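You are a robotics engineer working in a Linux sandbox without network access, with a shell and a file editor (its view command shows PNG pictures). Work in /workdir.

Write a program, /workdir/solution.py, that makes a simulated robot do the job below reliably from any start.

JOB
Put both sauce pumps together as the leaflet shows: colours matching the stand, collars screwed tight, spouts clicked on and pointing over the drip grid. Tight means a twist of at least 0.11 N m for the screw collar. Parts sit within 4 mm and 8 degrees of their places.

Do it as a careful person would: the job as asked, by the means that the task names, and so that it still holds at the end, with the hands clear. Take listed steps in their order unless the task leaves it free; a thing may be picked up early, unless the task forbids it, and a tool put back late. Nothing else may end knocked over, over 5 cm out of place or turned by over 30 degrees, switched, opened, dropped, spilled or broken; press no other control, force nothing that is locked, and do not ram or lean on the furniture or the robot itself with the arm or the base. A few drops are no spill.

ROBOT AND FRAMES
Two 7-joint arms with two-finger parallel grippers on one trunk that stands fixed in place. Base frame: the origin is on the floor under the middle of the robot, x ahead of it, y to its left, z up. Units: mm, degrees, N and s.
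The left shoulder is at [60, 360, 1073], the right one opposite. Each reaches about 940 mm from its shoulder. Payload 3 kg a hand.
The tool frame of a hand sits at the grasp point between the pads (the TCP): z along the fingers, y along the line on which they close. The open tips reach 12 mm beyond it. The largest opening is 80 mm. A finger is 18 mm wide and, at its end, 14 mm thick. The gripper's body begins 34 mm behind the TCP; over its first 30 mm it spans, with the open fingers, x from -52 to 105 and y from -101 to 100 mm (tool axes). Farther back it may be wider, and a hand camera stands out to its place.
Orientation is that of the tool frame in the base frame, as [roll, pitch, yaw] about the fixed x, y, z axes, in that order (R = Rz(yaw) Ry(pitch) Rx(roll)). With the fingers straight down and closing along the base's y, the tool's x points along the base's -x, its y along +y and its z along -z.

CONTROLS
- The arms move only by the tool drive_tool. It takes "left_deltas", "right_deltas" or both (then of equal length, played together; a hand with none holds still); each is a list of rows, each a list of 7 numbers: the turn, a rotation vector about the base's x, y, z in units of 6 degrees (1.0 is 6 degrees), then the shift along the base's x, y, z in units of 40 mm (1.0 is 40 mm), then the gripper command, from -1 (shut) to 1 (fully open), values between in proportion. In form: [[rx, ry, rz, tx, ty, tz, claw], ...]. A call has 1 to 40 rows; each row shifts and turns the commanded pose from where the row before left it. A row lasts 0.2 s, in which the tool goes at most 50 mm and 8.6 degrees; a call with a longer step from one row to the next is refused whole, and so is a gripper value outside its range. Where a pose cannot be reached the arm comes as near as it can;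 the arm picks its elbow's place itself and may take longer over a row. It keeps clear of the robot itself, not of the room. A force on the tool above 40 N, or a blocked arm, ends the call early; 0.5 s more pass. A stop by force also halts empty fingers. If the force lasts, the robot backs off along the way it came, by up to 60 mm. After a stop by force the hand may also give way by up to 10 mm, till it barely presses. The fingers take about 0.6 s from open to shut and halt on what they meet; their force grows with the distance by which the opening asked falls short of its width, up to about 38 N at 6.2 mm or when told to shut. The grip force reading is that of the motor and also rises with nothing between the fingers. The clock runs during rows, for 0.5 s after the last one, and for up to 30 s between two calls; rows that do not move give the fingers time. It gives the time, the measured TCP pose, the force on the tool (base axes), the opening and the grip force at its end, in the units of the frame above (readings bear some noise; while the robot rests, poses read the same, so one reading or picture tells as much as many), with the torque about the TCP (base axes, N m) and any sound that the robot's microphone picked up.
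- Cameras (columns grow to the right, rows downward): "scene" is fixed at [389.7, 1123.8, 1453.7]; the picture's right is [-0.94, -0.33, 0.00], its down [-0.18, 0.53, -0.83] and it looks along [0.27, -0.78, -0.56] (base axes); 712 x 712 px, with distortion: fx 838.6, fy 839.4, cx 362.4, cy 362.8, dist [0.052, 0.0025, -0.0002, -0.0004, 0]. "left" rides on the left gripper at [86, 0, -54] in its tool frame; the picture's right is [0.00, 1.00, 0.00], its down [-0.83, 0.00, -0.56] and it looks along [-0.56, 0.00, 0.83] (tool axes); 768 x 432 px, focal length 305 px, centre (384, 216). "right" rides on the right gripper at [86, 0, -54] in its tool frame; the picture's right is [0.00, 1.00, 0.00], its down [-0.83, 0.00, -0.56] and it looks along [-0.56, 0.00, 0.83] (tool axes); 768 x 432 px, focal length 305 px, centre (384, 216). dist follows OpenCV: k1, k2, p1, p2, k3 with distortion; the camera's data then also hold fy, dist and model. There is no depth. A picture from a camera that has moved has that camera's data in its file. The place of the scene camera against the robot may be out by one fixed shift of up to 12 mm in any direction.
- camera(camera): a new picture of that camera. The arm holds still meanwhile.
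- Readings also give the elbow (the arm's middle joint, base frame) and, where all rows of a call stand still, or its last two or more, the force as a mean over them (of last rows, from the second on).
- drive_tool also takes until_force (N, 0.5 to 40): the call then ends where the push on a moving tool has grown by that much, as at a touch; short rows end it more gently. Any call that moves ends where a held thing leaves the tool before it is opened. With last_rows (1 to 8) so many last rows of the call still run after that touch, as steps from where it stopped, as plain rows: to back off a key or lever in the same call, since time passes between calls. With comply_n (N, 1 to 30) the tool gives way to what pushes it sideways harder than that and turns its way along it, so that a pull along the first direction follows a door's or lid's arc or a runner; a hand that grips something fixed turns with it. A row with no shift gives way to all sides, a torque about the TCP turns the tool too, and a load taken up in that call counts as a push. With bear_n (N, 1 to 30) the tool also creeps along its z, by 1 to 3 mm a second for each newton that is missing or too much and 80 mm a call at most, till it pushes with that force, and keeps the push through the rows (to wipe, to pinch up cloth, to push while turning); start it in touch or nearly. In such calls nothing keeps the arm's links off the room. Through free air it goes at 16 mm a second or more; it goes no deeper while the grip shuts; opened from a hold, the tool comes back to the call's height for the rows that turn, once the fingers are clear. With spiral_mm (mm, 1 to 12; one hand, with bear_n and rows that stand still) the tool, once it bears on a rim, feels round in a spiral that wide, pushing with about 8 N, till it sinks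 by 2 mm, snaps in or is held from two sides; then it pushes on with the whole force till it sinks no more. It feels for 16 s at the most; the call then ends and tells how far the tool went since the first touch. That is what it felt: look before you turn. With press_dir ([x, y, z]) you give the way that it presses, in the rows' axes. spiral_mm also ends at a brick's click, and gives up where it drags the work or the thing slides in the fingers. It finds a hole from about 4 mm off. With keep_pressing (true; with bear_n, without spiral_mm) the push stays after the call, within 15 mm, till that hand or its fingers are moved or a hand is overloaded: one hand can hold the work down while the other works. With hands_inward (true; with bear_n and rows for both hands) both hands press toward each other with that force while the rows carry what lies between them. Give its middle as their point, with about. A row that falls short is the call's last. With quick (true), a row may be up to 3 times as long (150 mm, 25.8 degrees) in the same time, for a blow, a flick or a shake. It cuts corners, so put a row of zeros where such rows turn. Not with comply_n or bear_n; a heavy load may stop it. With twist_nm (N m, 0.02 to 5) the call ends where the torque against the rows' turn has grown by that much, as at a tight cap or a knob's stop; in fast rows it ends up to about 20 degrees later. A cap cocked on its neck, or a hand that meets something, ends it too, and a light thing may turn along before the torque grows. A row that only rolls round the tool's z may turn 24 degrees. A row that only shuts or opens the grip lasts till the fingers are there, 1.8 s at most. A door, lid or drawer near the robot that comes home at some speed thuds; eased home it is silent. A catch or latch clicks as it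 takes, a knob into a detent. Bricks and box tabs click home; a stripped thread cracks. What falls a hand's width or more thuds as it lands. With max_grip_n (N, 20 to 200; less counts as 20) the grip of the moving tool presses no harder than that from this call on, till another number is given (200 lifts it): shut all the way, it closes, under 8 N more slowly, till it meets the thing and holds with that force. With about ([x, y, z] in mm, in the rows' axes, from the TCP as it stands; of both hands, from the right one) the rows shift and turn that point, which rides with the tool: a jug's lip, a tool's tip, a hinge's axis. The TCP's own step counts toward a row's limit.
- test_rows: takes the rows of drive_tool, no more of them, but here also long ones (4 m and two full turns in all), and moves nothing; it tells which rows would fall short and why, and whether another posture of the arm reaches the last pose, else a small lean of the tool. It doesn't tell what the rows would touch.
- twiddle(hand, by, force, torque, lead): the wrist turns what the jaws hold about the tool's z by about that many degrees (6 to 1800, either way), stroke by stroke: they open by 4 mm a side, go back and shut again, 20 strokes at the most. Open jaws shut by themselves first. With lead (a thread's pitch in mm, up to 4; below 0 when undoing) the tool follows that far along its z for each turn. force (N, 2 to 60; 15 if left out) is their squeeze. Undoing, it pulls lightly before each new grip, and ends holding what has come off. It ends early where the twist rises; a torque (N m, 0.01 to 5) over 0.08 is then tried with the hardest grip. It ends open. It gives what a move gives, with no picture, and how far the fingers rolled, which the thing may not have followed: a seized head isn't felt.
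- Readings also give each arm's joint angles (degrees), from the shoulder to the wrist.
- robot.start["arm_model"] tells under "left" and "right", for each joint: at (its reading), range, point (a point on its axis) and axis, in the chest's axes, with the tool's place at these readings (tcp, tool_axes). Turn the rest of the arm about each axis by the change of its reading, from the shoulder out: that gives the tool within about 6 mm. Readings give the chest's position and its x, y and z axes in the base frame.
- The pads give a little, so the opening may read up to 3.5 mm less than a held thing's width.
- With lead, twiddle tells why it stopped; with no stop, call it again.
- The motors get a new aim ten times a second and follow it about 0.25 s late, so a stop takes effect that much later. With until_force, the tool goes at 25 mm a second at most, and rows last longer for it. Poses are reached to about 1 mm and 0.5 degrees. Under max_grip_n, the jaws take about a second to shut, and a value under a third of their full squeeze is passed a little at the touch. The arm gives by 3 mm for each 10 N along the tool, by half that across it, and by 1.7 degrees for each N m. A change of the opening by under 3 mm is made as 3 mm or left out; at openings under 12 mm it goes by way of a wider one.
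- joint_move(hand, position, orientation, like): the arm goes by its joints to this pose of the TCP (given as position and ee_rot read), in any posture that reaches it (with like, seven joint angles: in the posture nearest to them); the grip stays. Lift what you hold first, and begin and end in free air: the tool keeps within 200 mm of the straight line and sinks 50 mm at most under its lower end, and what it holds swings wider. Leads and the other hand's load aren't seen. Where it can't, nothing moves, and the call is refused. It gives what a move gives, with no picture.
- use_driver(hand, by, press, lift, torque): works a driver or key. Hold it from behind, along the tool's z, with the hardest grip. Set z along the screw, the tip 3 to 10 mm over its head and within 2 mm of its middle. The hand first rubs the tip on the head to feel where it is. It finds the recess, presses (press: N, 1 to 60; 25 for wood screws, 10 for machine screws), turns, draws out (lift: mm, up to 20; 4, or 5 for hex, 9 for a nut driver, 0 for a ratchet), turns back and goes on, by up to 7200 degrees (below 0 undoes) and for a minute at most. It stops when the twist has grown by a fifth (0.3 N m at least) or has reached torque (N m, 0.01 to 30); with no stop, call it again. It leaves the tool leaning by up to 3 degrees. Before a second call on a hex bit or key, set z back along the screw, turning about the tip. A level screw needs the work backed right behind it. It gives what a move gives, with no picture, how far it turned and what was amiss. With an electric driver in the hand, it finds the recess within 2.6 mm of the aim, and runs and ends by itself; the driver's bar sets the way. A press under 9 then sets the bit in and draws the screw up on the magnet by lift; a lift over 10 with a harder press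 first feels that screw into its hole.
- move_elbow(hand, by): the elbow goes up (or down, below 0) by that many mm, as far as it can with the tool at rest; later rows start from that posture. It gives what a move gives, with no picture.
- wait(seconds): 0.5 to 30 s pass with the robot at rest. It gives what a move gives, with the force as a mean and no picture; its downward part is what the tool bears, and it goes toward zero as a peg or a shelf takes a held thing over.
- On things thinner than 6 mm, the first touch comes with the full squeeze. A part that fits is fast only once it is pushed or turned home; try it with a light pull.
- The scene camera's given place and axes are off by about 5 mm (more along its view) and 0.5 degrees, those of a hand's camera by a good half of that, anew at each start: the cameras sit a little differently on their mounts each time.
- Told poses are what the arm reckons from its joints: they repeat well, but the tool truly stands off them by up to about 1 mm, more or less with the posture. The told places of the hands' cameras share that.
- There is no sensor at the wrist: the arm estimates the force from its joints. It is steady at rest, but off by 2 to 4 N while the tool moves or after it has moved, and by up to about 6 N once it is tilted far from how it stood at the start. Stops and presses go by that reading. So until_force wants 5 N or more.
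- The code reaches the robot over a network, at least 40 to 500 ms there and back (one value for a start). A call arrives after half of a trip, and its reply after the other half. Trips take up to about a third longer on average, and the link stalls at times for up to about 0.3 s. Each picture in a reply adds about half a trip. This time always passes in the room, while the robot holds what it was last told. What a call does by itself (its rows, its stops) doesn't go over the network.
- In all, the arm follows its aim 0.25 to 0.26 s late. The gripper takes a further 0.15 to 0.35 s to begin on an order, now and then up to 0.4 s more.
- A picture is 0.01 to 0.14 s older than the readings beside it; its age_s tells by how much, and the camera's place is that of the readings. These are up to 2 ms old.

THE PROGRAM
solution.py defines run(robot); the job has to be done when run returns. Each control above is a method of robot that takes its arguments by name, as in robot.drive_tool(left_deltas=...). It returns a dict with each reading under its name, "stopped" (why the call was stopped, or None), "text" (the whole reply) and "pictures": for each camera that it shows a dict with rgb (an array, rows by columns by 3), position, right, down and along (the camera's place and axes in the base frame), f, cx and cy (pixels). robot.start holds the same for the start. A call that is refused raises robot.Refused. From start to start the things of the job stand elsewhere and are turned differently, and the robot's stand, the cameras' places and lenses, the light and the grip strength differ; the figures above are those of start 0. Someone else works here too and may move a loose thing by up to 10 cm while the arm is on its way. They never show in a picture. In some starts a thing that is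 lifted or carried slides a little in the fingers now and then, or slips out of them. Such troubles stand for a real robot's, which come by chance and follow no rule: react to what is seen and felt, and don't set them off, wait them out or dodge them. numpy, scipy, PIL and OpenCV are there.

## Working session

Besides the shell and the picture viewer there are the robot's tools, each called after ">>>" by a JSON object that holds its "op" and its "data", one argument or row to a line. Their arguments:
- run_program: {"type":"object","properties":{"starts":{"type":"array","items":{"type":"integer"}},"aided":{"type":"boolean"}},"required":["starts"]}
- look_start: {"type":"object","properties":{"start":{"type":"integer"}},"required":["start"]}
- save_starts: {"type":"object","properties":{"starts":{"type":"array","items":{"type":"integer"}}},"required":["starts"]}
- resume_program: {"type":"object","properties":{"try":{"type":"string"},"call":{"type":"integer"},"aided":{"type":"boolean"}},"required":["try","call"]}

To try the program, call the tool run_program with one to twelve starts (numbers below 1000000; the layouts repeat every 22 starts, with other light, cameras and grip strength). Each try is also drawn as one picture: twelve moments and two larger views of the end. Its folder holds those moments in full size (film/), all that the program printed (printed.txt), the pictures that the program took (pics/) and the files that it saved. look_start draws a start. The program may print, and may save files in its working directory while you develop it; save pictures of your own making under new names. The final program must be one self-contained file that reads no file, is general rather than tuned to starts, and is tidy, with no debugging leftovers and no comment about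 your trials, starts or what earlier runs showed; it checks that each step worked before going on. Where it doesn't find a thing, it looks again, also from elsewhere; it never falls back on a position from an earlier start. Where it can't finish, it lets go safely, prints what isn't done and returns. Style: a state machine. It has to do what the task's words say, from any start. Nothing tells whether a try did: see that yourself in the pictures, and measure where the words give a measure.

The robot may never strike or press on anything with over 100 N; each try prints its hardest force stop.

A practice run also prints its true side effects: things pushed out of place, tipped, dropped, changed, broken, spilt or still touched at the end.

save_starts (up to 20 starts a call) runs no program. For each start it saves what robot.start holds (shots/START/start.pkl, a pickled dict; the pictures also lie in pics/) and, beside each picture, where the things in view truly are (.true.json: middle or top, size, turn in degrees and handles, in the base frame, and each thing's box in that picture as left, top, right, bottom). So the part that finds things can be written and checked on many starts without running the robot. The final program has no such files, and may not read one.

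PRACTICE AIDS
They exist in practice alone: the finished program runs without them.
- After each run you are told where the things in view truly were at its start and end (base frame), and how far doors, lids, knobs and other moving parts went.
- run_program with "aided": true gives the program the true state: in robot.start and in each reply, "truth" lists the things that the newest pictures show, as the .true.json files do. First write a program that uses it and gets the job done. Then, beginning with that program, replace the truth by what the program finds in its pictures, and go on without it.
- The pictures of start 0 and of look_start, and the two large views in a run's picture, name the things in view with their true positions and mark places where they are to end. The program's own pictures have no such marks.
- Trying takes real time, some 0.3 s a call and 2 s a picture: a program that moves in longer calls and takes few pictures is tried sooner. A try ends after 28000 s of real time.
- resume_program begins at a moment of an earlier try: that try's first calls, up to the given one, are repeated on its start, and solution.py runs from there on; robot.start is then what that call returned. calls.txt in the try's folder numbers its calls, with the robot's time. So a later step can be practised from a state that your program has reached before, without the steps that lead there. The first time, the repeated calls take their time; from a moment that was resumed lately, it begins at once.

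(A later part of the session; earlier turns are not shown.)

```bash
cd /workdir && cat src/i_scene.py src/j_arm.py
```

```text
# --------------------------------------------------------------------------
# What the robot knows of the table
# --------------------------------------------------------------------------

PUMP_NAMES = ("sesame oil", "soy sauce")
GUIDE_HEIGHT = 130
SEARCH_RANGE = 180
LEAST_SUPPORT_AND_LIKENESS = {BARRELS: (0.5, 0.12), BALLS: (0.33, 0.42), SPRINGS: (0.58, 0.27), PLUNGERS: (0.58, 0.08)}
BORE_SHADES = {BALLS: (48, 4, 0.42), SPRINGS: (85, 6, 0.56)}


class Part(Thing):
    def __init__(self, kind, pose):
        super().__init__(kind.shape, pose)
        self.kind = kind
        self.fast = False

    def taking_cost(self, obstacles):
        holds = Holds(self.kind, self.kind.grips, self.pose, Surroundings(obstacles))
        return (holds.best + [grip.cost for grip in self.kind.grips]).min()

    def settle(self, ground):
        """Sets a part that all but stands upright on the ground exactly so; tells whether it did."""
        up = Z if self.pose.axis[2] > 0 or self.kind is BALLS else -Z
        pose = self.pose.turned(align(self.pose.axis, up), self.middle)
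        corners = pose(self.shape.corners)
        foot = corners[corners[:, 2] < corners[:, 2].min() + 0.1]
        height = foot[0, 2] - ground.under((foot + foot.mean(0)) / 2).max()
        if self.kind is BALLS:
            self.pose = pose
        if np.radians(angle_between(self.pose.axis, up)) * self.shape.radius < 2 and abs(height) < 2.5:
            self.pose = pose.shifted(-height * Z)
            return True
        return False


class Load:
    """A part between the fingers. Its slides are followed against the last picture that showed it well."""

    def __init__(self, part, grip, tool, gap):
        held = tool.inverse() @ part.pose
        pinch = held @ grip.pose
        self.part, self.planned, self.gap = part, grip, gap
        self.held = self.seen = held.turned(align(pinch.R[:, 1], Y), pinch.p).shifted(-pinch.p[1] * Y)
        self.reference, self.support = None, 0.0

    @property
    def grip(self):
        return self.planned._replace(pose=self.held.inverse())

    def follow(self, view, others):
        shape, pose, closing = self.part.shape, view.tool @ self.seen, view.tool.R[:, 1]
        pivot = Pose(pose.local(view.tool.p) * Z, turn(Z, heading(closing @ pose.R) - 90))
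        now = edge_support(Thing(shape, pose), [view], others) or 0
        if self.reference is None:
            self.refer_to(view, best_fit(shape, [pose], (1, 0.7, 1, 0.5, 1.5, 1), pivot, [view], others))
        elif now < 0.8 * self.support:
            down, widest = unit(closing[2] * closing - Z), 40 if now < self.support / 2 else 8
            fits = [best_fit(shape, [pose.turned(turn(closing, angle), pose(pivot.p)).shifted(drop * down)
                                     for angle, drop in grid(angles, drops)], spread, pivot, [view], others)
                    for angles, drops, spread in (([0], range(15), (0.5, 0.3, 1, 0.3, 0.5, 2)),
                                                  (range(-widest, widest + 1, 2), [0], (0.7, 0.3, 0.7, 0.3, 2, 2)),
                                                  (range(-8, 9, 2), range(0, 15, 2), (1, 0.3, 2, 0.3, 3, 2)))]
            best = fits[np.argmax([each.support - 0.04 * i for i, each in enumerate(fits)])]
            moved = view.tool.inverse() @ best.pose
            earlier = edge_support(Thing(shape, self.reference.tool @ moved), [self.reference], []) or 0
            log("follow", self.support, now, earlier, [round(each.support, 2) for each in fits], best.middle - pose(shape.middle), rotation_vector(best.pose.R @ pose.R.T))
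            if best.support > max(now + 0.15, earlier + 0.15, 0.85 * self.support, 0.5):
                log("SLID")
                self.held = moved @ self.seen.inverse() @ self.held
                self.refer_to(view, best)

    def refer_to(self, view, thing):
        self.reference, self.seen, self.support = view, view.tool.inverse() @ thing.pose, thing.support


class Pump:
    def __init__(self, stand, x):
        self.stand, self.x = stand, x
        self.parts = {}

    def shown(self):
        return [part for part in self.parts.values() if not part.kind.hidden]

    def seat(self, height):
        """The upright pose at this height on the pump's axis, as its barrel, its jar or its pocket gives it."""
        pocket = self.stand.pose @ Pose((self.x, POCKET_Y, height))
        for part in [self.parts[kind] for kind in (BARRELS, *JARS) if kind in self.parts][:1]:
            yaw = wrap(2 * heading(part.pose.R[:, 0] @ pocket.R)) / 2
            return Pose((*top_of(part)[:2], pocket.p[2]), turn(Z, yaw) @ pocket.R)
        return pocket

    def mouth(self, height):
        """Like the seat, but above the plunger's stem once that stands there, since it may lean."""
        seat = self.seat(height)
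        if PLUNGERS in self.parts:
            seat.p[:2] = top_of(self.parts[PLUNGERS])[:2]
        return seat

    def way_in(self, kind):
        """The way of a part's foot from just over the mouth till it is let go or must have touched."""
        depth = kind.entry - kind.release
        if PLUNGERS in self.parts:
            return [self.mouth(kind.entry + 3).p, self.mouth(kind.entry - 0.45 * depth).p,
                    self.seat(kind.entry - 0.85 * depth).p, self.seat(kind.release - 5).p]
        return [self.seat(kind.entry + 3).p, self.seat(kind.release - (0 if kind.hidden else 5)).p]

    def leaning_plunger(self, views, others):
        """The plunger as it leans with its play: about its head or, once that is on, about the collar's hole."""
        most, height = (3.8, GUIDE_HEIGHT) if COLLARS in self.parts else (6.4, PLUNGERS.home + 8)
        seat, pivot = self.seat(PLUNGERS.home), Pose((height - PLUNGERS.home) * Z)
        leans = [turn(lean, most / 4.2) for lean in grid(range(-4, 5), range(-4, 5), [0]) if lean @ lean < 18]
        return best_fit(PLUNGER, [seat.turned(lean, seat(pivot.p)) for lean in leans],
                        (0.5, 0.5, 0.3, 2, 2, 0.01), pivot, views, others)

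    def pointing_spout(self, views, others):
        """The spout, whichever way it points. Its weight makes the plunger lean toward the nozzle."""
        lean = Pose().turned(turn(X, 2.8), (GUIDE_HEIGHT - SPOUTS[0].home) * Z)
        poses = [self.seat(SPOUTS[0].home + rise) @ Pose(rotation=turn(Z, yaw)) @ lean
                 for rise, yaw in grid((0, 3), range(0, 360, 3))]
        return best_fit(SPOUT, poses, (1.5, 1.5, 1.5, 2, 2, 3), Pose(), views, others)

    def shows_in_bore(self, kind, view):
        """Whether the bore's middle is as light, against its wall, as it is with the ball or the spring in it."""
        def brightness(height, radii):
            points = np.vstack([circle(height * Z, Z, radius, 0.7)[:, :3] for radius in radii])
            return np.exp(2 * np.log(view.read(view.tones, view.project(self.parts[BARRELS].pose(points))).mean(1)).mean())

        height, radius, least = BORE_SHADES[kind]
        shade = brightness(height, range(1, radius + 1)) / brightness(92, [9.7])
        log("bore", kind.name, shade, view)
        return shade > least

    def height_of(self, part):
        return part.pose.p[2] - self.stand.pose.p[2]

    def spout_error(self, spout):
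        """By how many degrees the spout has to be turned to point over the drip grid."""
        return wrap(heading(self.stand.pose.R[:, 0]) - heading(spout.pose.R[:, 0]))


def top_of(part):
    return part.pose(part.shape.corners[:, 2].max() * Z)


class Scene:
    def __init__(self):
        self.table = self.stand = None
        self.racks, self.leaflets, self.pumps, self.loose = [], [], [], []

    def assembly(self):
        """The stand and the parts that show on it."""
        return [self.stand] + [part for pump in self.pumps for part in pump.shown()] if self.stand else []

    def things(self, without=None):
        return [thing for thing in self.racks + self.leaflets + self.assembly() + self.loose if thing is not without]

    def forget(self, part):
        self.loose = [other for other in self.loose if other is not part]
        for pump in self.pumps:
            pump.parts = {kind: other for kind, other in pump.parts.items() if other is not part}

    def ground(self):
        return Relief(self.racks + self.assembly())

    def bounds(self):
        return self.table.min(0)[:2], self.table.max(0)[:2]

    def furnish(self, views):
        """Finds the table, the racks, the stand and the leaflet, and calibrates the cameras on them."""
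        self.table = find_table(open_colours(views, []))
        if self.table is None:
            raise Setback("the table is not to be seen")
        pictures = open_colours(views, [], self.table)
        corrections = list({view.mount: None for view in views}) + [view.drift for view in views]
        for _ in range(3):
            racks = [find_rack(pictures, RACK_LOOK, place)
                     for place in likely_places(RACK_LOOK, pictures, *self.bounds(), 2)]
            stands = [recognise(STAND_LOOK, place, pictures, racks, Relief([]))
                      for place in likely_places(STAND_LOOK, pictures, *self.bounds(), 3)]
            found = racks + sorted(stands, key=Thing.merit)[-1:]
            fit([Freedom([thing], LEVEL) for thing in found], views, found, (8, 5, 3, 2), corrections)
            log("furniture", [round(edge_support(thing, views, found) or 0, 2) for thing in found], [c.pose.p for c in corrections[:2]])
            if len(found) == 3 and min(edge_support(thing, views, found) or 0 for thing in found) > 0.55:
                break
        else:
            raise Setback("the racks and the stand are not clearly seen")
        self.racks, self.stand = racks, found[-1]
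        self.leaflets = list(filter(None, [find_leaflet(open_colours(views, [self.stand]))]))
        self.pumps = [Pump(self.stand, x) for x in span(POCKET_X)]

    def refine(self, part, views):
        """Fits a loose part to close views, which show a large one's tilt poorly; tells whether they bear it out."""
        others, ground = self.things(without=part), self.ground()
        if views[-1].share_seen(part, others) < (0.9 if part.kind is BALLS else 0.35):
            log("   -> hidden", part, views[-1])
            return True
        if part.kind is BALLS:
            middle, contrast = ball_blob(open_colours(views[-1:], others[len(self.racks):]), part.middle)
            part.pose = part.pose.shifted(middle - part.middle)
            log("   ->", part, contrast, views[-1])
            return contrast > 0.12
        tilt = 3 if part.shape.radius < 50 else 0.02
        spread = LEVEL if part.settle(ground) else (3, 3, 1, tilt, tilt, 4)
        fit([Freedom([part], spread)], views, others, (8, 5, 3))
        poses = [part.pose.shifted(shift) for shift in grid(*[np.linspace(-3, 3, 5)] * 2, [0])]
        part.pose = best_fit(part.shape, poses, spread, Pose(part.shape.middle, part.pose.R.T), views, others).pose
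        part.settle(ground)
        support = edge_support(part, views[-1:], others) or 0
        log("   ->", part, support, views[-1].share_seen(part, others), views[-1])
        return support > 0.45

    def track(self, views, carried=()):
        """Fits the stand, then what has play on it, to close views; tells whether they bear it out."""
        things, assembly = self.things() + list(carried), self.assembly()
        poses = [thing.pose for thing in assembly]
        freedom = Freedom(assembly, (3, 3, 0.7, 0.001, 0.001, 1.5))
        freedom.move(np.array([0, 0, TABLE - self.stand.pose.p[2], 0, 0, 0]))
        fit([freedom], views, things, (8, 5, 3, 2))
        support = edge_support(self.stand, views, things)
        log("track", self.stand.pose.p, heading(self.stand.pose.R[:, 0]), support)
        if support is not None and support < 0.35:
            for thing, pose in zip(assembly, poses):
                thing.pose = pose
            return False
        for pump in self.pumps:
            if pump.shown():
                fit([Freedom(pump.shown(), (0.7, 0.7, 0.01, 0.001, 0.001, 1))], views, things, (3, 2))
            if PLUNGERS in pump.parts and not any(kind in pump.parts for kind in SPOUTS):
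                self.track_plunger(pump, views, things)
        return True

    @staticmethod
    def track_plunger(pump, views, things):
        plunger = pump.parts[PLUNGERS]
        others = [thing for thing in things if thing is not plunger]
        tip = top_of(plunger) + circle(0 * Z, Z, 5, 3)[:, :3]
        if any(view.visible(tip, others).all() for view in views):
            leaning = pump.leaning_plunger(views, others)
            log("lean", top_of(leaning) - top_of(plunger), leaning.support, edge_support(plunger, views, others))
            if leaning.support > max(edge_support(plunger, views, others) or 0, 0.45) + 0.05:
                plunger.pose = leaning.pose

    def seated(self, part, pump, views):
        """Fits a part on its pump to close views; tells whether it sits in its place."""
        kind, things = part.kind, self.things(without=part)
        if kind is PLUNGERS:
            best = pump.leaning_plunger(views, things)
        elif kind in SPOUTS:
            best = pump.pointing_spout(views, things)
        else:
            poses = [pump.seat(height) for height in np.arange(kind.home, kind.release + 4, 3)]
            best = best_fit(kind.shape, [part.pose] + poses, (1.5, 1.5, 1.5, 2, 2, 4), Pose(kind.shape.middle), views, things)
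        pocket = self.stand.pose.local(best.pose.p) - (pump.x, POCKET_Y, 0)
        log("inspect", Part(kind, best.pose), best.support, pocket, pump.spout_error(best), *views)
        if best.support < 0.55 or np.linalg.norm(pocket[:2]) > 7 or not kind.home - 3.5 < pocket[2] < kind.release + 3.5:
            return False
        part.pose = best.pose
        return True

    def find_stand(self, views):
        """Finds the stand anew, with all that is on it; tells whether it did."""
        pictures = open_colours(views, self.leaflets, self.table)
        stands = [recognise(STAND_LOOK, place, pictures, self.racks, Relief([]))
                  for place in likely_places(STAND_LOOK, pictures, *self.bounds(), 3)]
        for stand in sorted(stands, key=Thing.merit)[-1:]:
            motion = stand.pose @ self.stand.pose.inverse()
            for thing in self.assembly():
                thing.pose = motion @ thing.pose
        return self.track(views)

    def foreseen(self, kind):
        """The parts that will stand on the pumps when the kind's turn comes."""
        return [Part(each, pump.seat(each.release)) for step in LEAFLET_STEPS[:kind.step]
                for each, pump in zip(step, self.pumps)]

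    def plan(self, part, pump, shunned=(), fitting=True):
        kind, things = part.kind, self.things(without=part)
        now = Surroundings(things)
        later = now if fitting else Surroundings(things + self.foreseen(kind))
        setting = now, pump.seat(kind.release), later, self.table, shunned, fitting
        plan = plan_transfer(part, kind.grips, *setting)
        if np.isfinite(plan.cost):
            return plan
        return plan_transfer(part, kind.grips + best_rough_grips(part, now, shunned), *setting)

    def plan_aside(self, part, shunned=()):
        pump = self.pumps[LEAFLET_STEPS[part.kind.step].index(part.kind)]
        return self.plan(part, pump, shunned, fitting=False)

    def next_transfer(self, parts, pump, shunned):
        """Frees what the pumps would hem in; else brings one of the parts on; else clears what blocks them."""
        early = [part for part in self.loose if parts[0].kind in JARS and part.kind not in JARS and self.hemmed_in(part)]
        for plans in ((self.plan_aside(part, shunned) for part in early),
                      (self.plan(part, pump, shunned) for part in parts),
                      (self.plan_aside(other, shunned) for part in parts for other in self.blockers(part))):
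            possible = [plan for plan in plans if np.isfinite(plan.cost)]
            if possible:
                return min(possible, key=lambda plan: plan.cost)
        return None

    def hemmed_in(self, part):
        """Whether the part will be much harder to take once the pumps have grown to its step."""
        staying = self.racks + [self.stand] + [other for other in self.loose
                                               if other is not part and other.kind.step >= part.kind.step]
        return part.taking_cost(staying + self.foreseen(part.kind)) > part.taking_cost(staying) + STOPOVER_COST

    def blockers(self, part):
        """The loose parts without any one of which the part could be taken."""
        things = self.things(without=part)
        if np.isfinite(part.taking_cost(things)):
            return []
        return [other for other in self.loose if 0 < np.linalg.norm(other.middle - part.middle) < 200
                and np.isfinite(part.taking_cost([thing for thing in things if thing is not other]))]

    def missing(self, kind):
        """How many parts of the kind are neither fitted nor known to lie on the table."""
        needed = sum(kind is each and kind not in pump.parts
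                     for step in LEAFLET_STEPS for each, pump in zip(step, self.pumps))
        return needed - sum(part.kind is kind for part in self.loose)

    def find(self, kind, views, near=None):
        """Looks for the kind's missing parts, all over the table or near a place; gives the doubtful places."""
        ground, (low, high), doubtful = self.ground(), self.bounds(), []
        if near is not None:
            middle = np.clip(near[:2], low, high)
            low, high = np.maximum(low, middle - SEARCH_RANGE), np.minimum(high, middle + SEARCH_RANGE)
        recogniser = recognise_ball if kind is BALLS else recognise
        for _ in range(3):
            if not self.missing(kind):
                break
            pictures = open_colours(views, self.leaflets + self.assembly() + self.loose, self.table)
            places = likely_places(kind.look, pictures, low, high, self.missing(kind) + (6 if kind is BALLS else 2))
            found, doubtful = [recogniser(kind.look, place, pictures, self.things(), ground) for place in places], []
            for thing in sorted(found, key=Thing.merit, reverse=True):
                if any(np.linalg.norm(thing.middle - part.middle) < 0.7 * kind.shape.radius
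                       for part in self.loose if part.kind is kind):
                    continue
                if self.missing(kind) and convincing(kind, thing):
                    self.loose.append(Part(kind, thing.pose))
                    self.loose[-1].settle(ground)
                    log("found", self.loose[-1], thing.support, thing.likeness)
                elif self.missing(kind) and thing.support > 0.15:
                    doubtful.append(thing.middle)
                    log("hint", kind.name, thing.middle, thing.support, thing.likeness)
        return doubtful[:self.missing(kind) + 1]


def convincing(kind, thing):
    support, likeness = LEAST_SUPPORT_AND_LIKENESS.get(kind, (0.55, 0.17))
    return thing.support >= support and thing.likeness >= likeness


# --------------------------------------------------------------------------
# One arm with its gripper and camera
# --------------------------------------------------------------------------

TOUCH_FORCE = 6
PARKING = {"left": Pose((430, 650, 1030), turn(Z, 30) @ DOWN), "right": Pose((430, -650, 1030), turn(Z, -30) @ DOWN)}


class Arm:
    def __init__(self, robot, hand):
        self.robot, self.hand, self.reply = robot, hand, robot.start
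        self.camera_in_tool = self.pose.inverse() @ camera_pose(robot.start["pictures"][hand])
        self.mount = Correction([3, 3, 5, 0.3, 0.3, 0.3])
        self.opening, self.load, self.snaps, self.slipped = WIDE_OPEN, None, 0, False

    def reading(self, name):
        return np.array(self.reply[f"{self.hand}_{name}"], float)

    @property
    def pose(self):
        return Pose(self.reading("position"),
                    Rotation.from_euler("xyz", self.reading("ee_rot"), degrees=True).as_matrix())

    @property
    def joints(self):
        return self.reading("joint angles")

    @property
    def gap(self):
        return float(self.reading("finger_gap"))

    def call(self, control, **arguments):
        """Gives an order; tells whether it ran to its end."""
        try:
            self.reply = control(**arguments)
        except self.robot.Refused as refusal:
            raise Refusal(f"the {self.hand} arm refused an order: {refusal}") from refusal
        self.snaps += "snap" in self.reply["text"]
        self.slipped |= "held thing left" in self.reply["text"]
        return not self.reply["stopped"]

    def look(self):
        picture = self.robot.camera(camera=self.hand)["pictures"][self.hand]
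        return View(picture, self.mount, self.camera_in_tool, self.gap)

    def slide(self, shift, spin=np.zeros(3), step=12, **options):
        count = int(np.clip(np.ceil(max(np.linalg.norm(shift) / step, np.linalg.norm(spin) / 4)), 1, 40))
        row = np.r_[spin / count / 6, shift / count / 40, self.opening / 40 - 1].tolist()
        return self.call(self.robot.drive_tool, **{f"{self.hand}_deltas": [row] * count}, **options)

    def move(self, target, **options):
        start = self.pose
        return self.slide(target.p - start.p, rotation_vector(target.R @ start.R.T), **options)

    def approach(self, target):
        """Moves slowly, stopping at a touch; tells whether the target was reached."""
        for _ in range(2):
            self.move(target, step=5, until_force=TOUCH_FORCE)
            log("  approach", self.pose.p - target.p, self.reading("contact_force"), self.reply["stopped"])
            if np.linalg.norm(self.pose.p - target.p) < 2:
                return True
        return False

    def lower(self, shifts):
        """Goes down by the shifts in turn. One touch may be a graze; the second ends the way."""
        touches = 0
        for shift in shifts:
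            while touches < 2:
                height = self.pose.p[2]
                if self.slide(shift, step=4, until_force=TOUCH_FORCE):
                    break
                log("  touch", self.pose.p, self.reading("contact_force"))
                touches += 1
                shift = shift * max(1 - (self.pose.p[2] - height) / shift[2], 0.1)

    def grip(self, opening, force=25):
        self.opening = min(opening, WIDE_OPEN)
        self.slide(np.zeros(3), max_grip_n=force)

    def twiddle(self, degrees, torque, pitch):
        """Turns what lies between the fingers; tells whether the twist rose to the torque."""
        self.call(self.robot.twiddle, hand=self.hand, by=degrees, force=20, torque=torque,
                  lead=float(np.sign(degrees)) * pitch)
        return "torque asked" in self.reply["text"]

    def within_reach(self, pose):
        """The pose, drawn toward the shoulder as far as it takes, and the joint angles for it."""
        inward = unit((SHOULDERS[self.hand] - pose.p) * (1, 1, 0))
        for pull in range(0, 200, 10):
            joints = posture(self.hand, pose.shifted(pull * inward))
            if joints is not None:
                return pose.shifted(pull * inward), joints
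        raise Setback(f"the {self.hand} arm does not reach that far")

    def swing(self, goal, splits=3):
        """Goes to the joint angles, in shorter legs where the arm refuses the whole way."""
        _, _, _, (place,), (rotation,) = forward(self.hand, goal[None])
        angles = Rotation.from_matrix(rotation).as_euler("xyz", degrees=True)
        try:
            return self.call(self.robot.joint_move, hand=self.hand, position=place.tolist(),
                             orientation=angles.tolist(), like=goal.tolist())
        except Refusal:
            log("  refused", splits, self.joints, goal)
            if not splits:
                raise
        return self.swing((self.joints + goal) / 2, splits - 1) and self.swing(goal, splits - 1)

    def travel(self, target, surroundings):
        """Goes to the target over the top of all things."""
        carried = [self.load.held(self.load.part.shape.corners)] if self.load else []
        points = np.vstack([finger_points(self.gap), PALM] + carried)
        level, arrived = CRUISE, True
        for _ in range(6):
            lows = [pose(points)[:, 2].min() for pose in (self.pose, target)]
            if lows[0] < level - 5:
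                arrived = self.move(self.within_reach(self.pose.shifted((level - lows[0]) * Z))[0], step=20)
            end, joints = self.within_reach(target.shifted(max(level - lows[1], 0) * Z))
            room = surroundings.path_room(self.hand, self.joints, joints, points)
            if room > 10 or not arrived:
                break
            level = max(level, min(lows)) + 16 - room
        else:
            raise Setback(f"the {self.hand} arm finds no free way")
        arrived = arrived and self.swing(joints)
        log("  travel", self.hand, end.p, level, self.joints, np.abs(self.joints - joints).max(), self.reply["stopped"])
        if arrived and np.linalg.norm(self.pose.p - target.p) > 4:
            arrived = self.move(target)
        if not arrived:
            raise Setback(f"the {self.hand} arm was stopped on its way")

    def park(self, surroundings):
        if np.linalg.norm(self.pose.p - PARKING[self.hand].p) > 20:
            self.travel(PARKING[self.hand], surroundings)
```

```bash
cd /workdir && cat src/k_job.py
```

```text
# --------------------------------------------------------------------------
# The job, as a state machine: each state is a method that returns the next
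# --------------------------------------------------------------------------

SURVEY_HEIGHT = TABLE + 260
SURVEY = {"right": [(620, 100, 0), (620, -100, 0), (620, -300, 0), (770, -250, 0), (740, 0, 0), (700, 80, -90),
                    (750, -100, -90), (750, -290, 90), (740, -60, 90), (760, -120, 180)],
          "left": [(620, 700, 0), (770, 620, 0), (770, 380, 0), (620, 480, 0), (620, 240, 0), (750, 320, 90),
                   (720, 90, 90), (760, 330, -90), (750, 700, -90), (790, 500, 180), (790, 230, 180)]}
BACK_OFF, EMPTY_GAP = 25, 3
AIM_OFFSETS = ((0, 0), (0, 0), (1.6, 0), (-1.6, 0), (0, 1.6), (0, -1.6))
TIGHTENING_HEIGHT, THREAD_PITCH, TIGHTENING_TORQUE = 138, 3, 0.2
TIGHTENING_TURNS = (360, 360, 360, 120, 120, 120, 120, 120)
PRESS_STEP, CLICK_FORCE = 3, 32
MOST_SETBACKS = 14


def backed_off(tool):
    return tool.shifted(-BACK_OFF * tool.axis)


class Job:
    def __init__(self, robot):
        self.arms = {hand: Arm(robot, hand) for hand in HANDS}
        self.arm = self.arms["left"]
        self.scene = Scene()
        self.steps = [(kind, index) for step in LEAFLET_STEPS for index, kind in enumerate(step)] + [(SPOUTS[0], 0)]
        self.hints, self.stand_lost = {}, False
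        self.transfer = None
        self.shunned, self.counts = [], collections.Counter()

    def run(self):
        state = self.survey
        while state:
            log("STATE", state.__name__, self.steps[0][0].name if self.steps else "")
            try:
                state = state()
            except Setback as setback:
                print("Setback:", setback)
                log("SETBACK", setback)
                self.counts["setbacks"] += 1
                state = self.recover if self.counts["setbacks"] <= MOST_SETBACKS else self.give_up

    # ----- looking

    @property
    def kind(self):
        return self.steps[0][0]

    @property
    def pump(self):
        return self.scene.pumps[self.steps[0][1]]

    def surroundings(self, without=None):
        return Surroundings(self.scene.things(without))

    def use(self, hand):
        """Makes the hand the working one, with the other out of its way."""
        if self.arm.hand != hand:
            self.arm.park(self.surroundings())
        self.arm = self.arms[hand]

    def views_from(self, poses):
        surroundings, views = self.surroundings(), []
        for pose in poses:
            self.arm.travel(pose, surroundings)
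            if self.arm.opening < WIDE_OPEN and not self.arm.load:
                self.arm.grip(WIDE_OPEN)
            views.append(self.arm.look())
        return views

    def sweep(self):
        """Pictures of the whole table, from stations that shift a little after each setback."""
        views = []
        shift = RANDOM.uniform(-30, 10, 3) * min(self.counts["setbacks"], 1)
        for hand, stations in SURVEY.items():
            self.use(hand)
            views += self.views_from(Pose(shift + (x, y, SURVEY_HEIGHT), turn(Z, yaw) @ DOWN) for x, y, yaw in stations)
        return views

    def look_at(self, target, distance, count, overhead=False):
        if not self.arm.load:
            self.use(nearest_hand(target))
        poses = viewpoints(self.arm, target, distance, count, self.surroundings(), overhead)
        return self.views_from(poses)

    def search_near(self, kind, places):
        for place in places:
            if self.scene.missing(kind):
                self.scene.find(kind, self.look_at(np.append(place[:2], MAT), 290, 4), place)

    def watch_stand(self, views):
        if not self.scene.track(views, [self.arm.load.part] if self.arm.load else []):
            self.stand_lost = True
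            raise Setback("the stand is no longer where it was")

    def lose(self, part, reason, *places):
        """Forgets where a part is, so that it will be sought near the places and its last one."""
        self.scene.forget(part)
        self.hints[part.kind] = [*places, part.middle]
        raise Setback(f"the {part.kind.name} {reason}")

    def doubt(self, part):
        self.counts["doubts"] = (self.counts["doubts"] + 1) % 3
        if not self.counts["doubts"]:
            self.lose(part, "is not in its place")
        raise Setback(f"the {part.kind.name} is not clearly seen in its place")

    # ----- holding

    def grasp(self, part, grip, tool, opening):
        """Comes down on a part, correcting the aim by two pictures, and closes the fingers on it."""
        arm, surroundings = self.arm, self.surroundings(without=part)

        def aim():
            if not self.scene.refine(part, views):
                self.lose(part, "is no longer where it was")
            return surroundings.lifted(part.pose @ grip.pose, opening, grip.slack)

        part.pose = tool @ grip.pose.inverse()
        views = self.views_from([tool.shifted(hover_rise(part.kind, part.pose) * Z)])
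        tool, arm.opening = aim(), opening
        arm.move(backed_off(tool).shifted(22 * Z))
        views.append(arm.look())
        tool = aim()
        if not (arm.approach(backed_off(tool)) and arm.approach(tool.shifted(-6 * tool.axis)) and arm.approach(tool)):
            self.miss(part, opening, "could not be reached")
        arm.grip(0, 200 if part.kind in (COLLARS, *SPOUTS) else 25)
        log("closed", arm.gap, grip.width)
        if arm.gap < EMPTY_GAP or not (grip.rough or -4.5 < arm.gap - grip.width < 2.5):
            self.miss(part, opening, "was not gripped as planned")
        self.scene.forget(part)
        arm.load = Load(part, grip, arm.pose, arm.gap)

    def miss(self, part, opening, reason):
        self.shunned.append((self.arm.hand, self.arm.pose.R))
        self.withdraw(opening)
        self.lose(part, reason)

    def withdraw(self, opening):
        self.arm.grip(max(opening, self.arm.gap + 6))
        self.arm.load = None
        self.arm.move(backed_off(self.arm.pose), step=6)
        self.arm.slide(25 * Z)

    def feel_load(self):
        """Checks by the fingers' gap that the part is still held. One lost over its pump may have fallen into place."""
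        arm, load, part = self.arm, self.arm.load, self.arm.load.part
        last, part.pose = part.middle, arm.pose @ load.held
        if arm.slipped or abs(arm.gap - load.gap) > 2:
            arm.slide(np.zeros(3))
            arm.slipped = False
        if abs(arm.gap - load.gap) > 5:
            load.planned = load.planned._replace(rough=True)
        if arm.gap < EMPTY_GAP:
            arm.load = None
            if part.kind is self.kind and np.linalg.norm((last - self.pump.seat(0).p)[:2]) < 20:
                part.pose = self.upright(part.pose, self.pump.seat(part.kind.release))
                self.pump.parts[part.kind] = part
                raise Setback(f"the {part.kind.name} slipped out of the fingers over its pump")
            legs = round(np.linalg.norm((part.middle - last)[:2]) / 200)
            self.lose(part, "slipped out of the fingers", *np.linspace(last, part.middle, legs + 1)[:-1])

    def see_load(self):
        """Takes a picture and follows in it how the part sits between the fingers."""
        self.feel_load()
        load, view = self.arm.load, self.arm.look()
        if not (load.planned.rough or load.part.kind is BALLS):
            load.follow(view, self.scene.things())
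        load.part.pose = view.tool @ load.held
        log("load", load.part, view.gap, view)
        return view

    def cheapest(self, choices):
        """Of several holds, the one that the working hand makes most easily, if it can make any."""
        possible = [holds for holds in choices if np.isfinite(holds.cost(self.arm.hand))]
        return min(possible, key=lambda holds: holds.cost(self.arm.hand), default=None)

    def upright(self, pose, target):
        """The pose at the target's place that stands upright and fits the pump, and is nearest to the given one."""
        rotation = align(pose.axis, Z) @ pose.R
        if self.kind.period:
            fold = 360 / self.kind.period
            rotation = turn(Z, wrap(fold * (heading(target.R[:, 0]) - heading(rotation[:, 0]))) / fold) @ rotation
        return Pose(target.p, rotation)

    def click_on(self, spout):
        """Presses the held spout down till its catch snaps, and takes the push off again."""
        arm, pressed = self.arm, 0
        for _ in range(14):
            if arm.snaps or arm.reading("contact_force")[2] > CLICK_FORCE:
                break
            pressed = pressed + PRESS_STEP if arm.slide(-PRESS_STEP * Z, step=1.5) else 0
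            log("pressed", pressed, arm.pose.p, arm.reading("contact_force"), arm.snaps, arm.reply["stopped"])
        arm.slide(pressed * Z, step=4)
        spout.fast = arm.snaps > 0

    # ----- states

    def survey(self):
        views = self.sweep()
        self.scene.furnish(views)
        for kind in SEARCH_ORDER:
            doubtful = self.scene.find(kind, views)
            if self.scene.missing(kind):
                self.hints[kind] = doubtful
        return self.choose

    def search(self):
        """Seeks missing parts near the likely places, else over the whole table."""
        kind, places = self.hints.popitem()
        self.search_near(kind, places)
        if self.scene.missing(kind):
            self.counts["setbacks"] += 2
            self.search_near(kind, self.scene.find(kind, self.sweep()))
        return self.choose

    def seek_stand(self):
        if not self.scene.find_stand(self.look_at(self.scene.stand.middle, 340, 4)):
            raise Setback("the stand is not to be seen")
        self.stand_lost = False
        return self.recover

    def choose(self):
        scene = self.scene
        if self.hints:
            return self.search
        if not self.steps:
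            return self.finish
        if self.kind in self.pump.parts:
            return self.inspect_bore if self.kind.hidden else self.inspect
        parts = [part for part in scene.loose if part.kind is self.kind]
        if not parts:
            self.pump.parts[self.kind] = Part(self.kind, self.pump.seat(self.kind.release))
            raise Setback(f"no {self.kind.name} is to be found on the table; one may sit on the pump")
        self.transfer = scene.next_transfer(parts, self.pump, self.shunned)
        if self.transfer is None:
            self.lose(parts[0], "can't be taken where it lies")
        log("plan", self.transfer.part, self.transfer.hand, self.transfer.cost, self.transfer.grip.pose.p, angle_between(-self.transfer.grip.pose.axis, Z), angle_between(-self.transfer.tool.axis, Z), self.transfer.grip.rough and "ROUGH", self.transfer.opening, self.transfer.stopover and self.transfer.stopover.p)
        return self.pick

    def pick(self):
        _, part, hand, grip, tool, opening, stopover = self.transfer
        self.use(hand)
        self.grasp(part, grip, tool, opening)
        self.see_load()
        rise = hover_rise(part.kind, part.pose)
        for shift, step in ((12, 6), (rise - 12, 18)):
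            self.arm.slide(shift * Z, step=step)
            self.feel_load()
        return self.put_aside if stopover else self.fit_part

    def put_aside(self):
        arm, load, part, surroundings = self.arm, self.arm.load, self.transfer.part, self.surroundings()
        self.counts["setbacks"] += 0.5
        planned, self.transfer = self.transfer.stopover, self.transfer._replace(stopover=None)

        def best_of(poses):
            return self.cheapest([Holds(part.kind, [load.grip], pose, surroundings) for pose in poses if pose])

        holds = best_of([planned]) or best_of(stopovers(part, rests_for(part, False), surroundings, self.scene.table))
        unsure = load.planned.rough or not holds
        holds = holds or best_of(stopovers(part, [part.pose.R], surroundings, self.scene.table))
        if not holds:
            raise Setback(f"the {part.kind.name} can't be put down anywhere")
        tool, opening = holds.choice(arm.hand)
        rest = tool @ load.held
        arm.travel(tool.shifted(hover_rise(part.kind, rest) * Z), surroundings)
        for height in (30, 6):
            self.see_load()
            if not arm.approach(rest.shifted(height * Z) @ load.held.inverse()):
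                break
        else:
            arm.slide(-14 * Z, step=3, until_force=TOUCH_FORCE)
        self.feel_load()
        log("put down", part.pose.p - rest.p, arm.reading("contact_force"), arm.reply["stopped"])
        self.withdraw(opening)
        if unsure:
            self.hints[part.kind] = [part.middle]
        else:
            part.settle(self.scene.ground())
            self.scene.loose.append(part)
        return self.choose

    def fit_part(self):
        arm, load, part, kind, pump = self.arm, self.arm.load, self.transfer.part, self.kind, self.pump
        surroundings, grip = self.surroundings(), load.grip
        holds = self.cheapest(seatings(kind, [grip], pump.seat(kind.release), surroundings))
        if grip.rough or not holds:
            return self.put_aside
        tool, opening = holds.choice(arm.hand)
        swivel = pump.seat(kind.release).inverse() @ holds.pose
        aside = turn(Z, heading(tool.R[:, 1]) - 90)[:, :2] @ AIM_OFFSETS[self.counts["misses"] % len(AIM_OFFSETS)]
        arm.travel(tool.shifted(hover_rise(kind, holds.pose) * Z), surroundings)
        for height in (28, 10, 3):
            self.watch_stand([self.see_load()])
            if load.grip.rough or angle_between(grip.pose.axis, load.grip.pose.axis) > 8:
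                raise Setback(f"the {kind.name} has turned between the fingers")
            target = pump.mouth(kind.entry + height).shifted(aside) @ swivel
            arm.approach(self.upright(part.pose, target) @ load.held.inverse())
        self.feel_load()
        arm.snaps = 0
        arm.lower(np.diff(pump.way_in(kind), axis=0))
        self.feel_load()
        short = part.pose.p[2] - pump.seat(kind.release).p[2]
        log("inserted", short, arm.reading("contact_force"), arm.reply["stopped"])
        if short > (8 if kind in JARS else 2.5):
            self.counts["misses"] += 1
            arm.slide((kind.entry - kind.release + 30 - short) * Z, step=8)
            raise Setback(f"the {kind.name} did not go in")
        if kind in SPOUTS:
            self.click_on(part)
        self.withdraw(opening)
        pump.parts[kind] = part
        return self.choose

    def inspect_bore(self):
        kind, pump = self.kind, self.pump
        views = self.look_at(top_of(pump.parts[BARRELS]), 125 + 10 * self.counts["doubts"], 1, overhead=True)
        self.watch_stand(views)
        if not any(pump.shows_in_bore(kind, view) for view in views):
            self.doubt(pump.parts[kind])
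        return self.advance

    def inspect(self):
        kind, pump = self.kind, self.pump
        part = pump.parts[kind]
        views = self.look_at(top_of(part), 170, 2 + self.counts["doubts"])
        self.watch_stand(views)
        if not self.scene.seated(part, pump, views):
            self.doubt(part)
        if kind is COLLARS and not (part.fast and pump.height_of(part) < kind.home + 3):
            return self.tighten
        if kind in SPOUTS and (abs(pump.spout_error(part)) > 3 + self.counts["adjustments"] or not part.fast and not self.counts["adjustments"]):
            return self.adjust_spout
        return self.advance

    def tighten(self):
        """Screws the collar down till the twist rises; one that has jammed high up is first undone."""
        pump, collar = self.pump, self.pump.parts[COLLARS]
        self.counts["setbacks"] += 2
        self.use(nearest_hand(pump.seat(TIGHTENING_HEIGHT).p))
        arm, tool = self.arm, upright_tool(self.arm.hand, pump.seat(TIGHTENING_HEIGHT).p)
        self.watch_stand(self.views_from([tool.shifted(-55 * tool.axis)]))
        undoing = int(collar.fast) * (1 + round((COLLARS.release - pump.height_of(collar)) / THREAD_PITCH))
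        collar.fast = False
        for degrees in (-360,) * undoing + TIGHTENING_TURNS:
            arm.opening = 52
            place = pump.seat(TIGHTENING_HEIGHT + THREAD_PITCH * abs(degrees) / 360).p
            if not arm.approach(Pose(place, align(arm.pose.axis, tool.axis) @ arm.pose.R)):
                raise Setback("the collar could not be reached")
            collar.fast = arm.twiddle(degrees, TIGHTENING_TORQUE * (1 if degrees > 0 else 2), THREAD_PITCH) and degrees > 0
            log("twiddle", arm.pose.p - place, angle_between(arm.pose.axis, -Z), arm.joints, arm.gap, [line for line in arm.reply["text"].split("\n") if not line.startswith(("left", "right", "chest", "clock"))])
            if collar.fast:
                break
        self.withdraw(52)
        collar.pose, pump.parts[PLUNGERS].pose = pump.seat(COLLARS.home), pump.seat(PLUNGERS.home)
        return self.inspect

    def adjust_spout(self):
        """Takes the spout on its pump again, turns it toward the drip grid and presses it if it has not clicked."""
        pump, spout = self.pump, self.pump.parts[self.kind]
        self.counts["adjustments"] += 1
        self.counts["setbacks"] += 1
        self.use(nearest_hand(top_of(spout)))
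        arm, by = self.arm, float(np.clip(pump.spout_error(spout), -95, 95))
        tool = turning_grip(arm.hand, spout.pose, by)
        self.watch_stand(self.views_from([tool.shifted(-55 * tool.axis)]))
        arm.opening = 46
        if not arm.approach(Pose(spout.pose(SPOUT_GRIP_HEIGHT * Z), tool.R)):
            raise Setback(f"the {self.kind.name} could not be reached")
        arm.grip(0, 200)
        arm.slide(np.zeros(3), -by * arm.pose.axis)
        spout.pose = spout.pose.turned(turn(Z, by), spout.pose.p)
        arm.snaps = int(spout.fast)
        self.click_on(spout)
        self.withdraw(46)
        return self.inspect

    def advance(self):
        self.steps.pop(0)
        self.shunned.clear()
        self.counts.clear()
        return self.choose

    def recover(self):
        if self.arm.load:
            self.feel_load()
        if self.stand_lost:
            return self.seek_stand
        if self.arm.load:
            self.counts["carries"] += 1
            due = self.transfer.part.kind is self.kind and self.counts["carries"] % 4
            return self.fit_part if due else self.put_aside
        return self.choose if self.scene.stand else self.survey

    def give_up(self):
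        try:
            if self.arm.load:
                self.put_aside()
            self.arm.park(self.surroundings())
        except Setback:
            if self.arm.load:
                self.arm.lower([-200 * Z])
                self.withdraw(self.arm.gap + 12)
        print("Not done:", ", ".join(dict.fromkeys(f"{kind.name} ({PUMP_NAMES[index]} pump)" for kind, index in self.steps)))

    def finish(self):
        self.arm.park(self.surroundings())
        print("Both pumps are put together.")


def run(robot):
    Job(robot).run()
```

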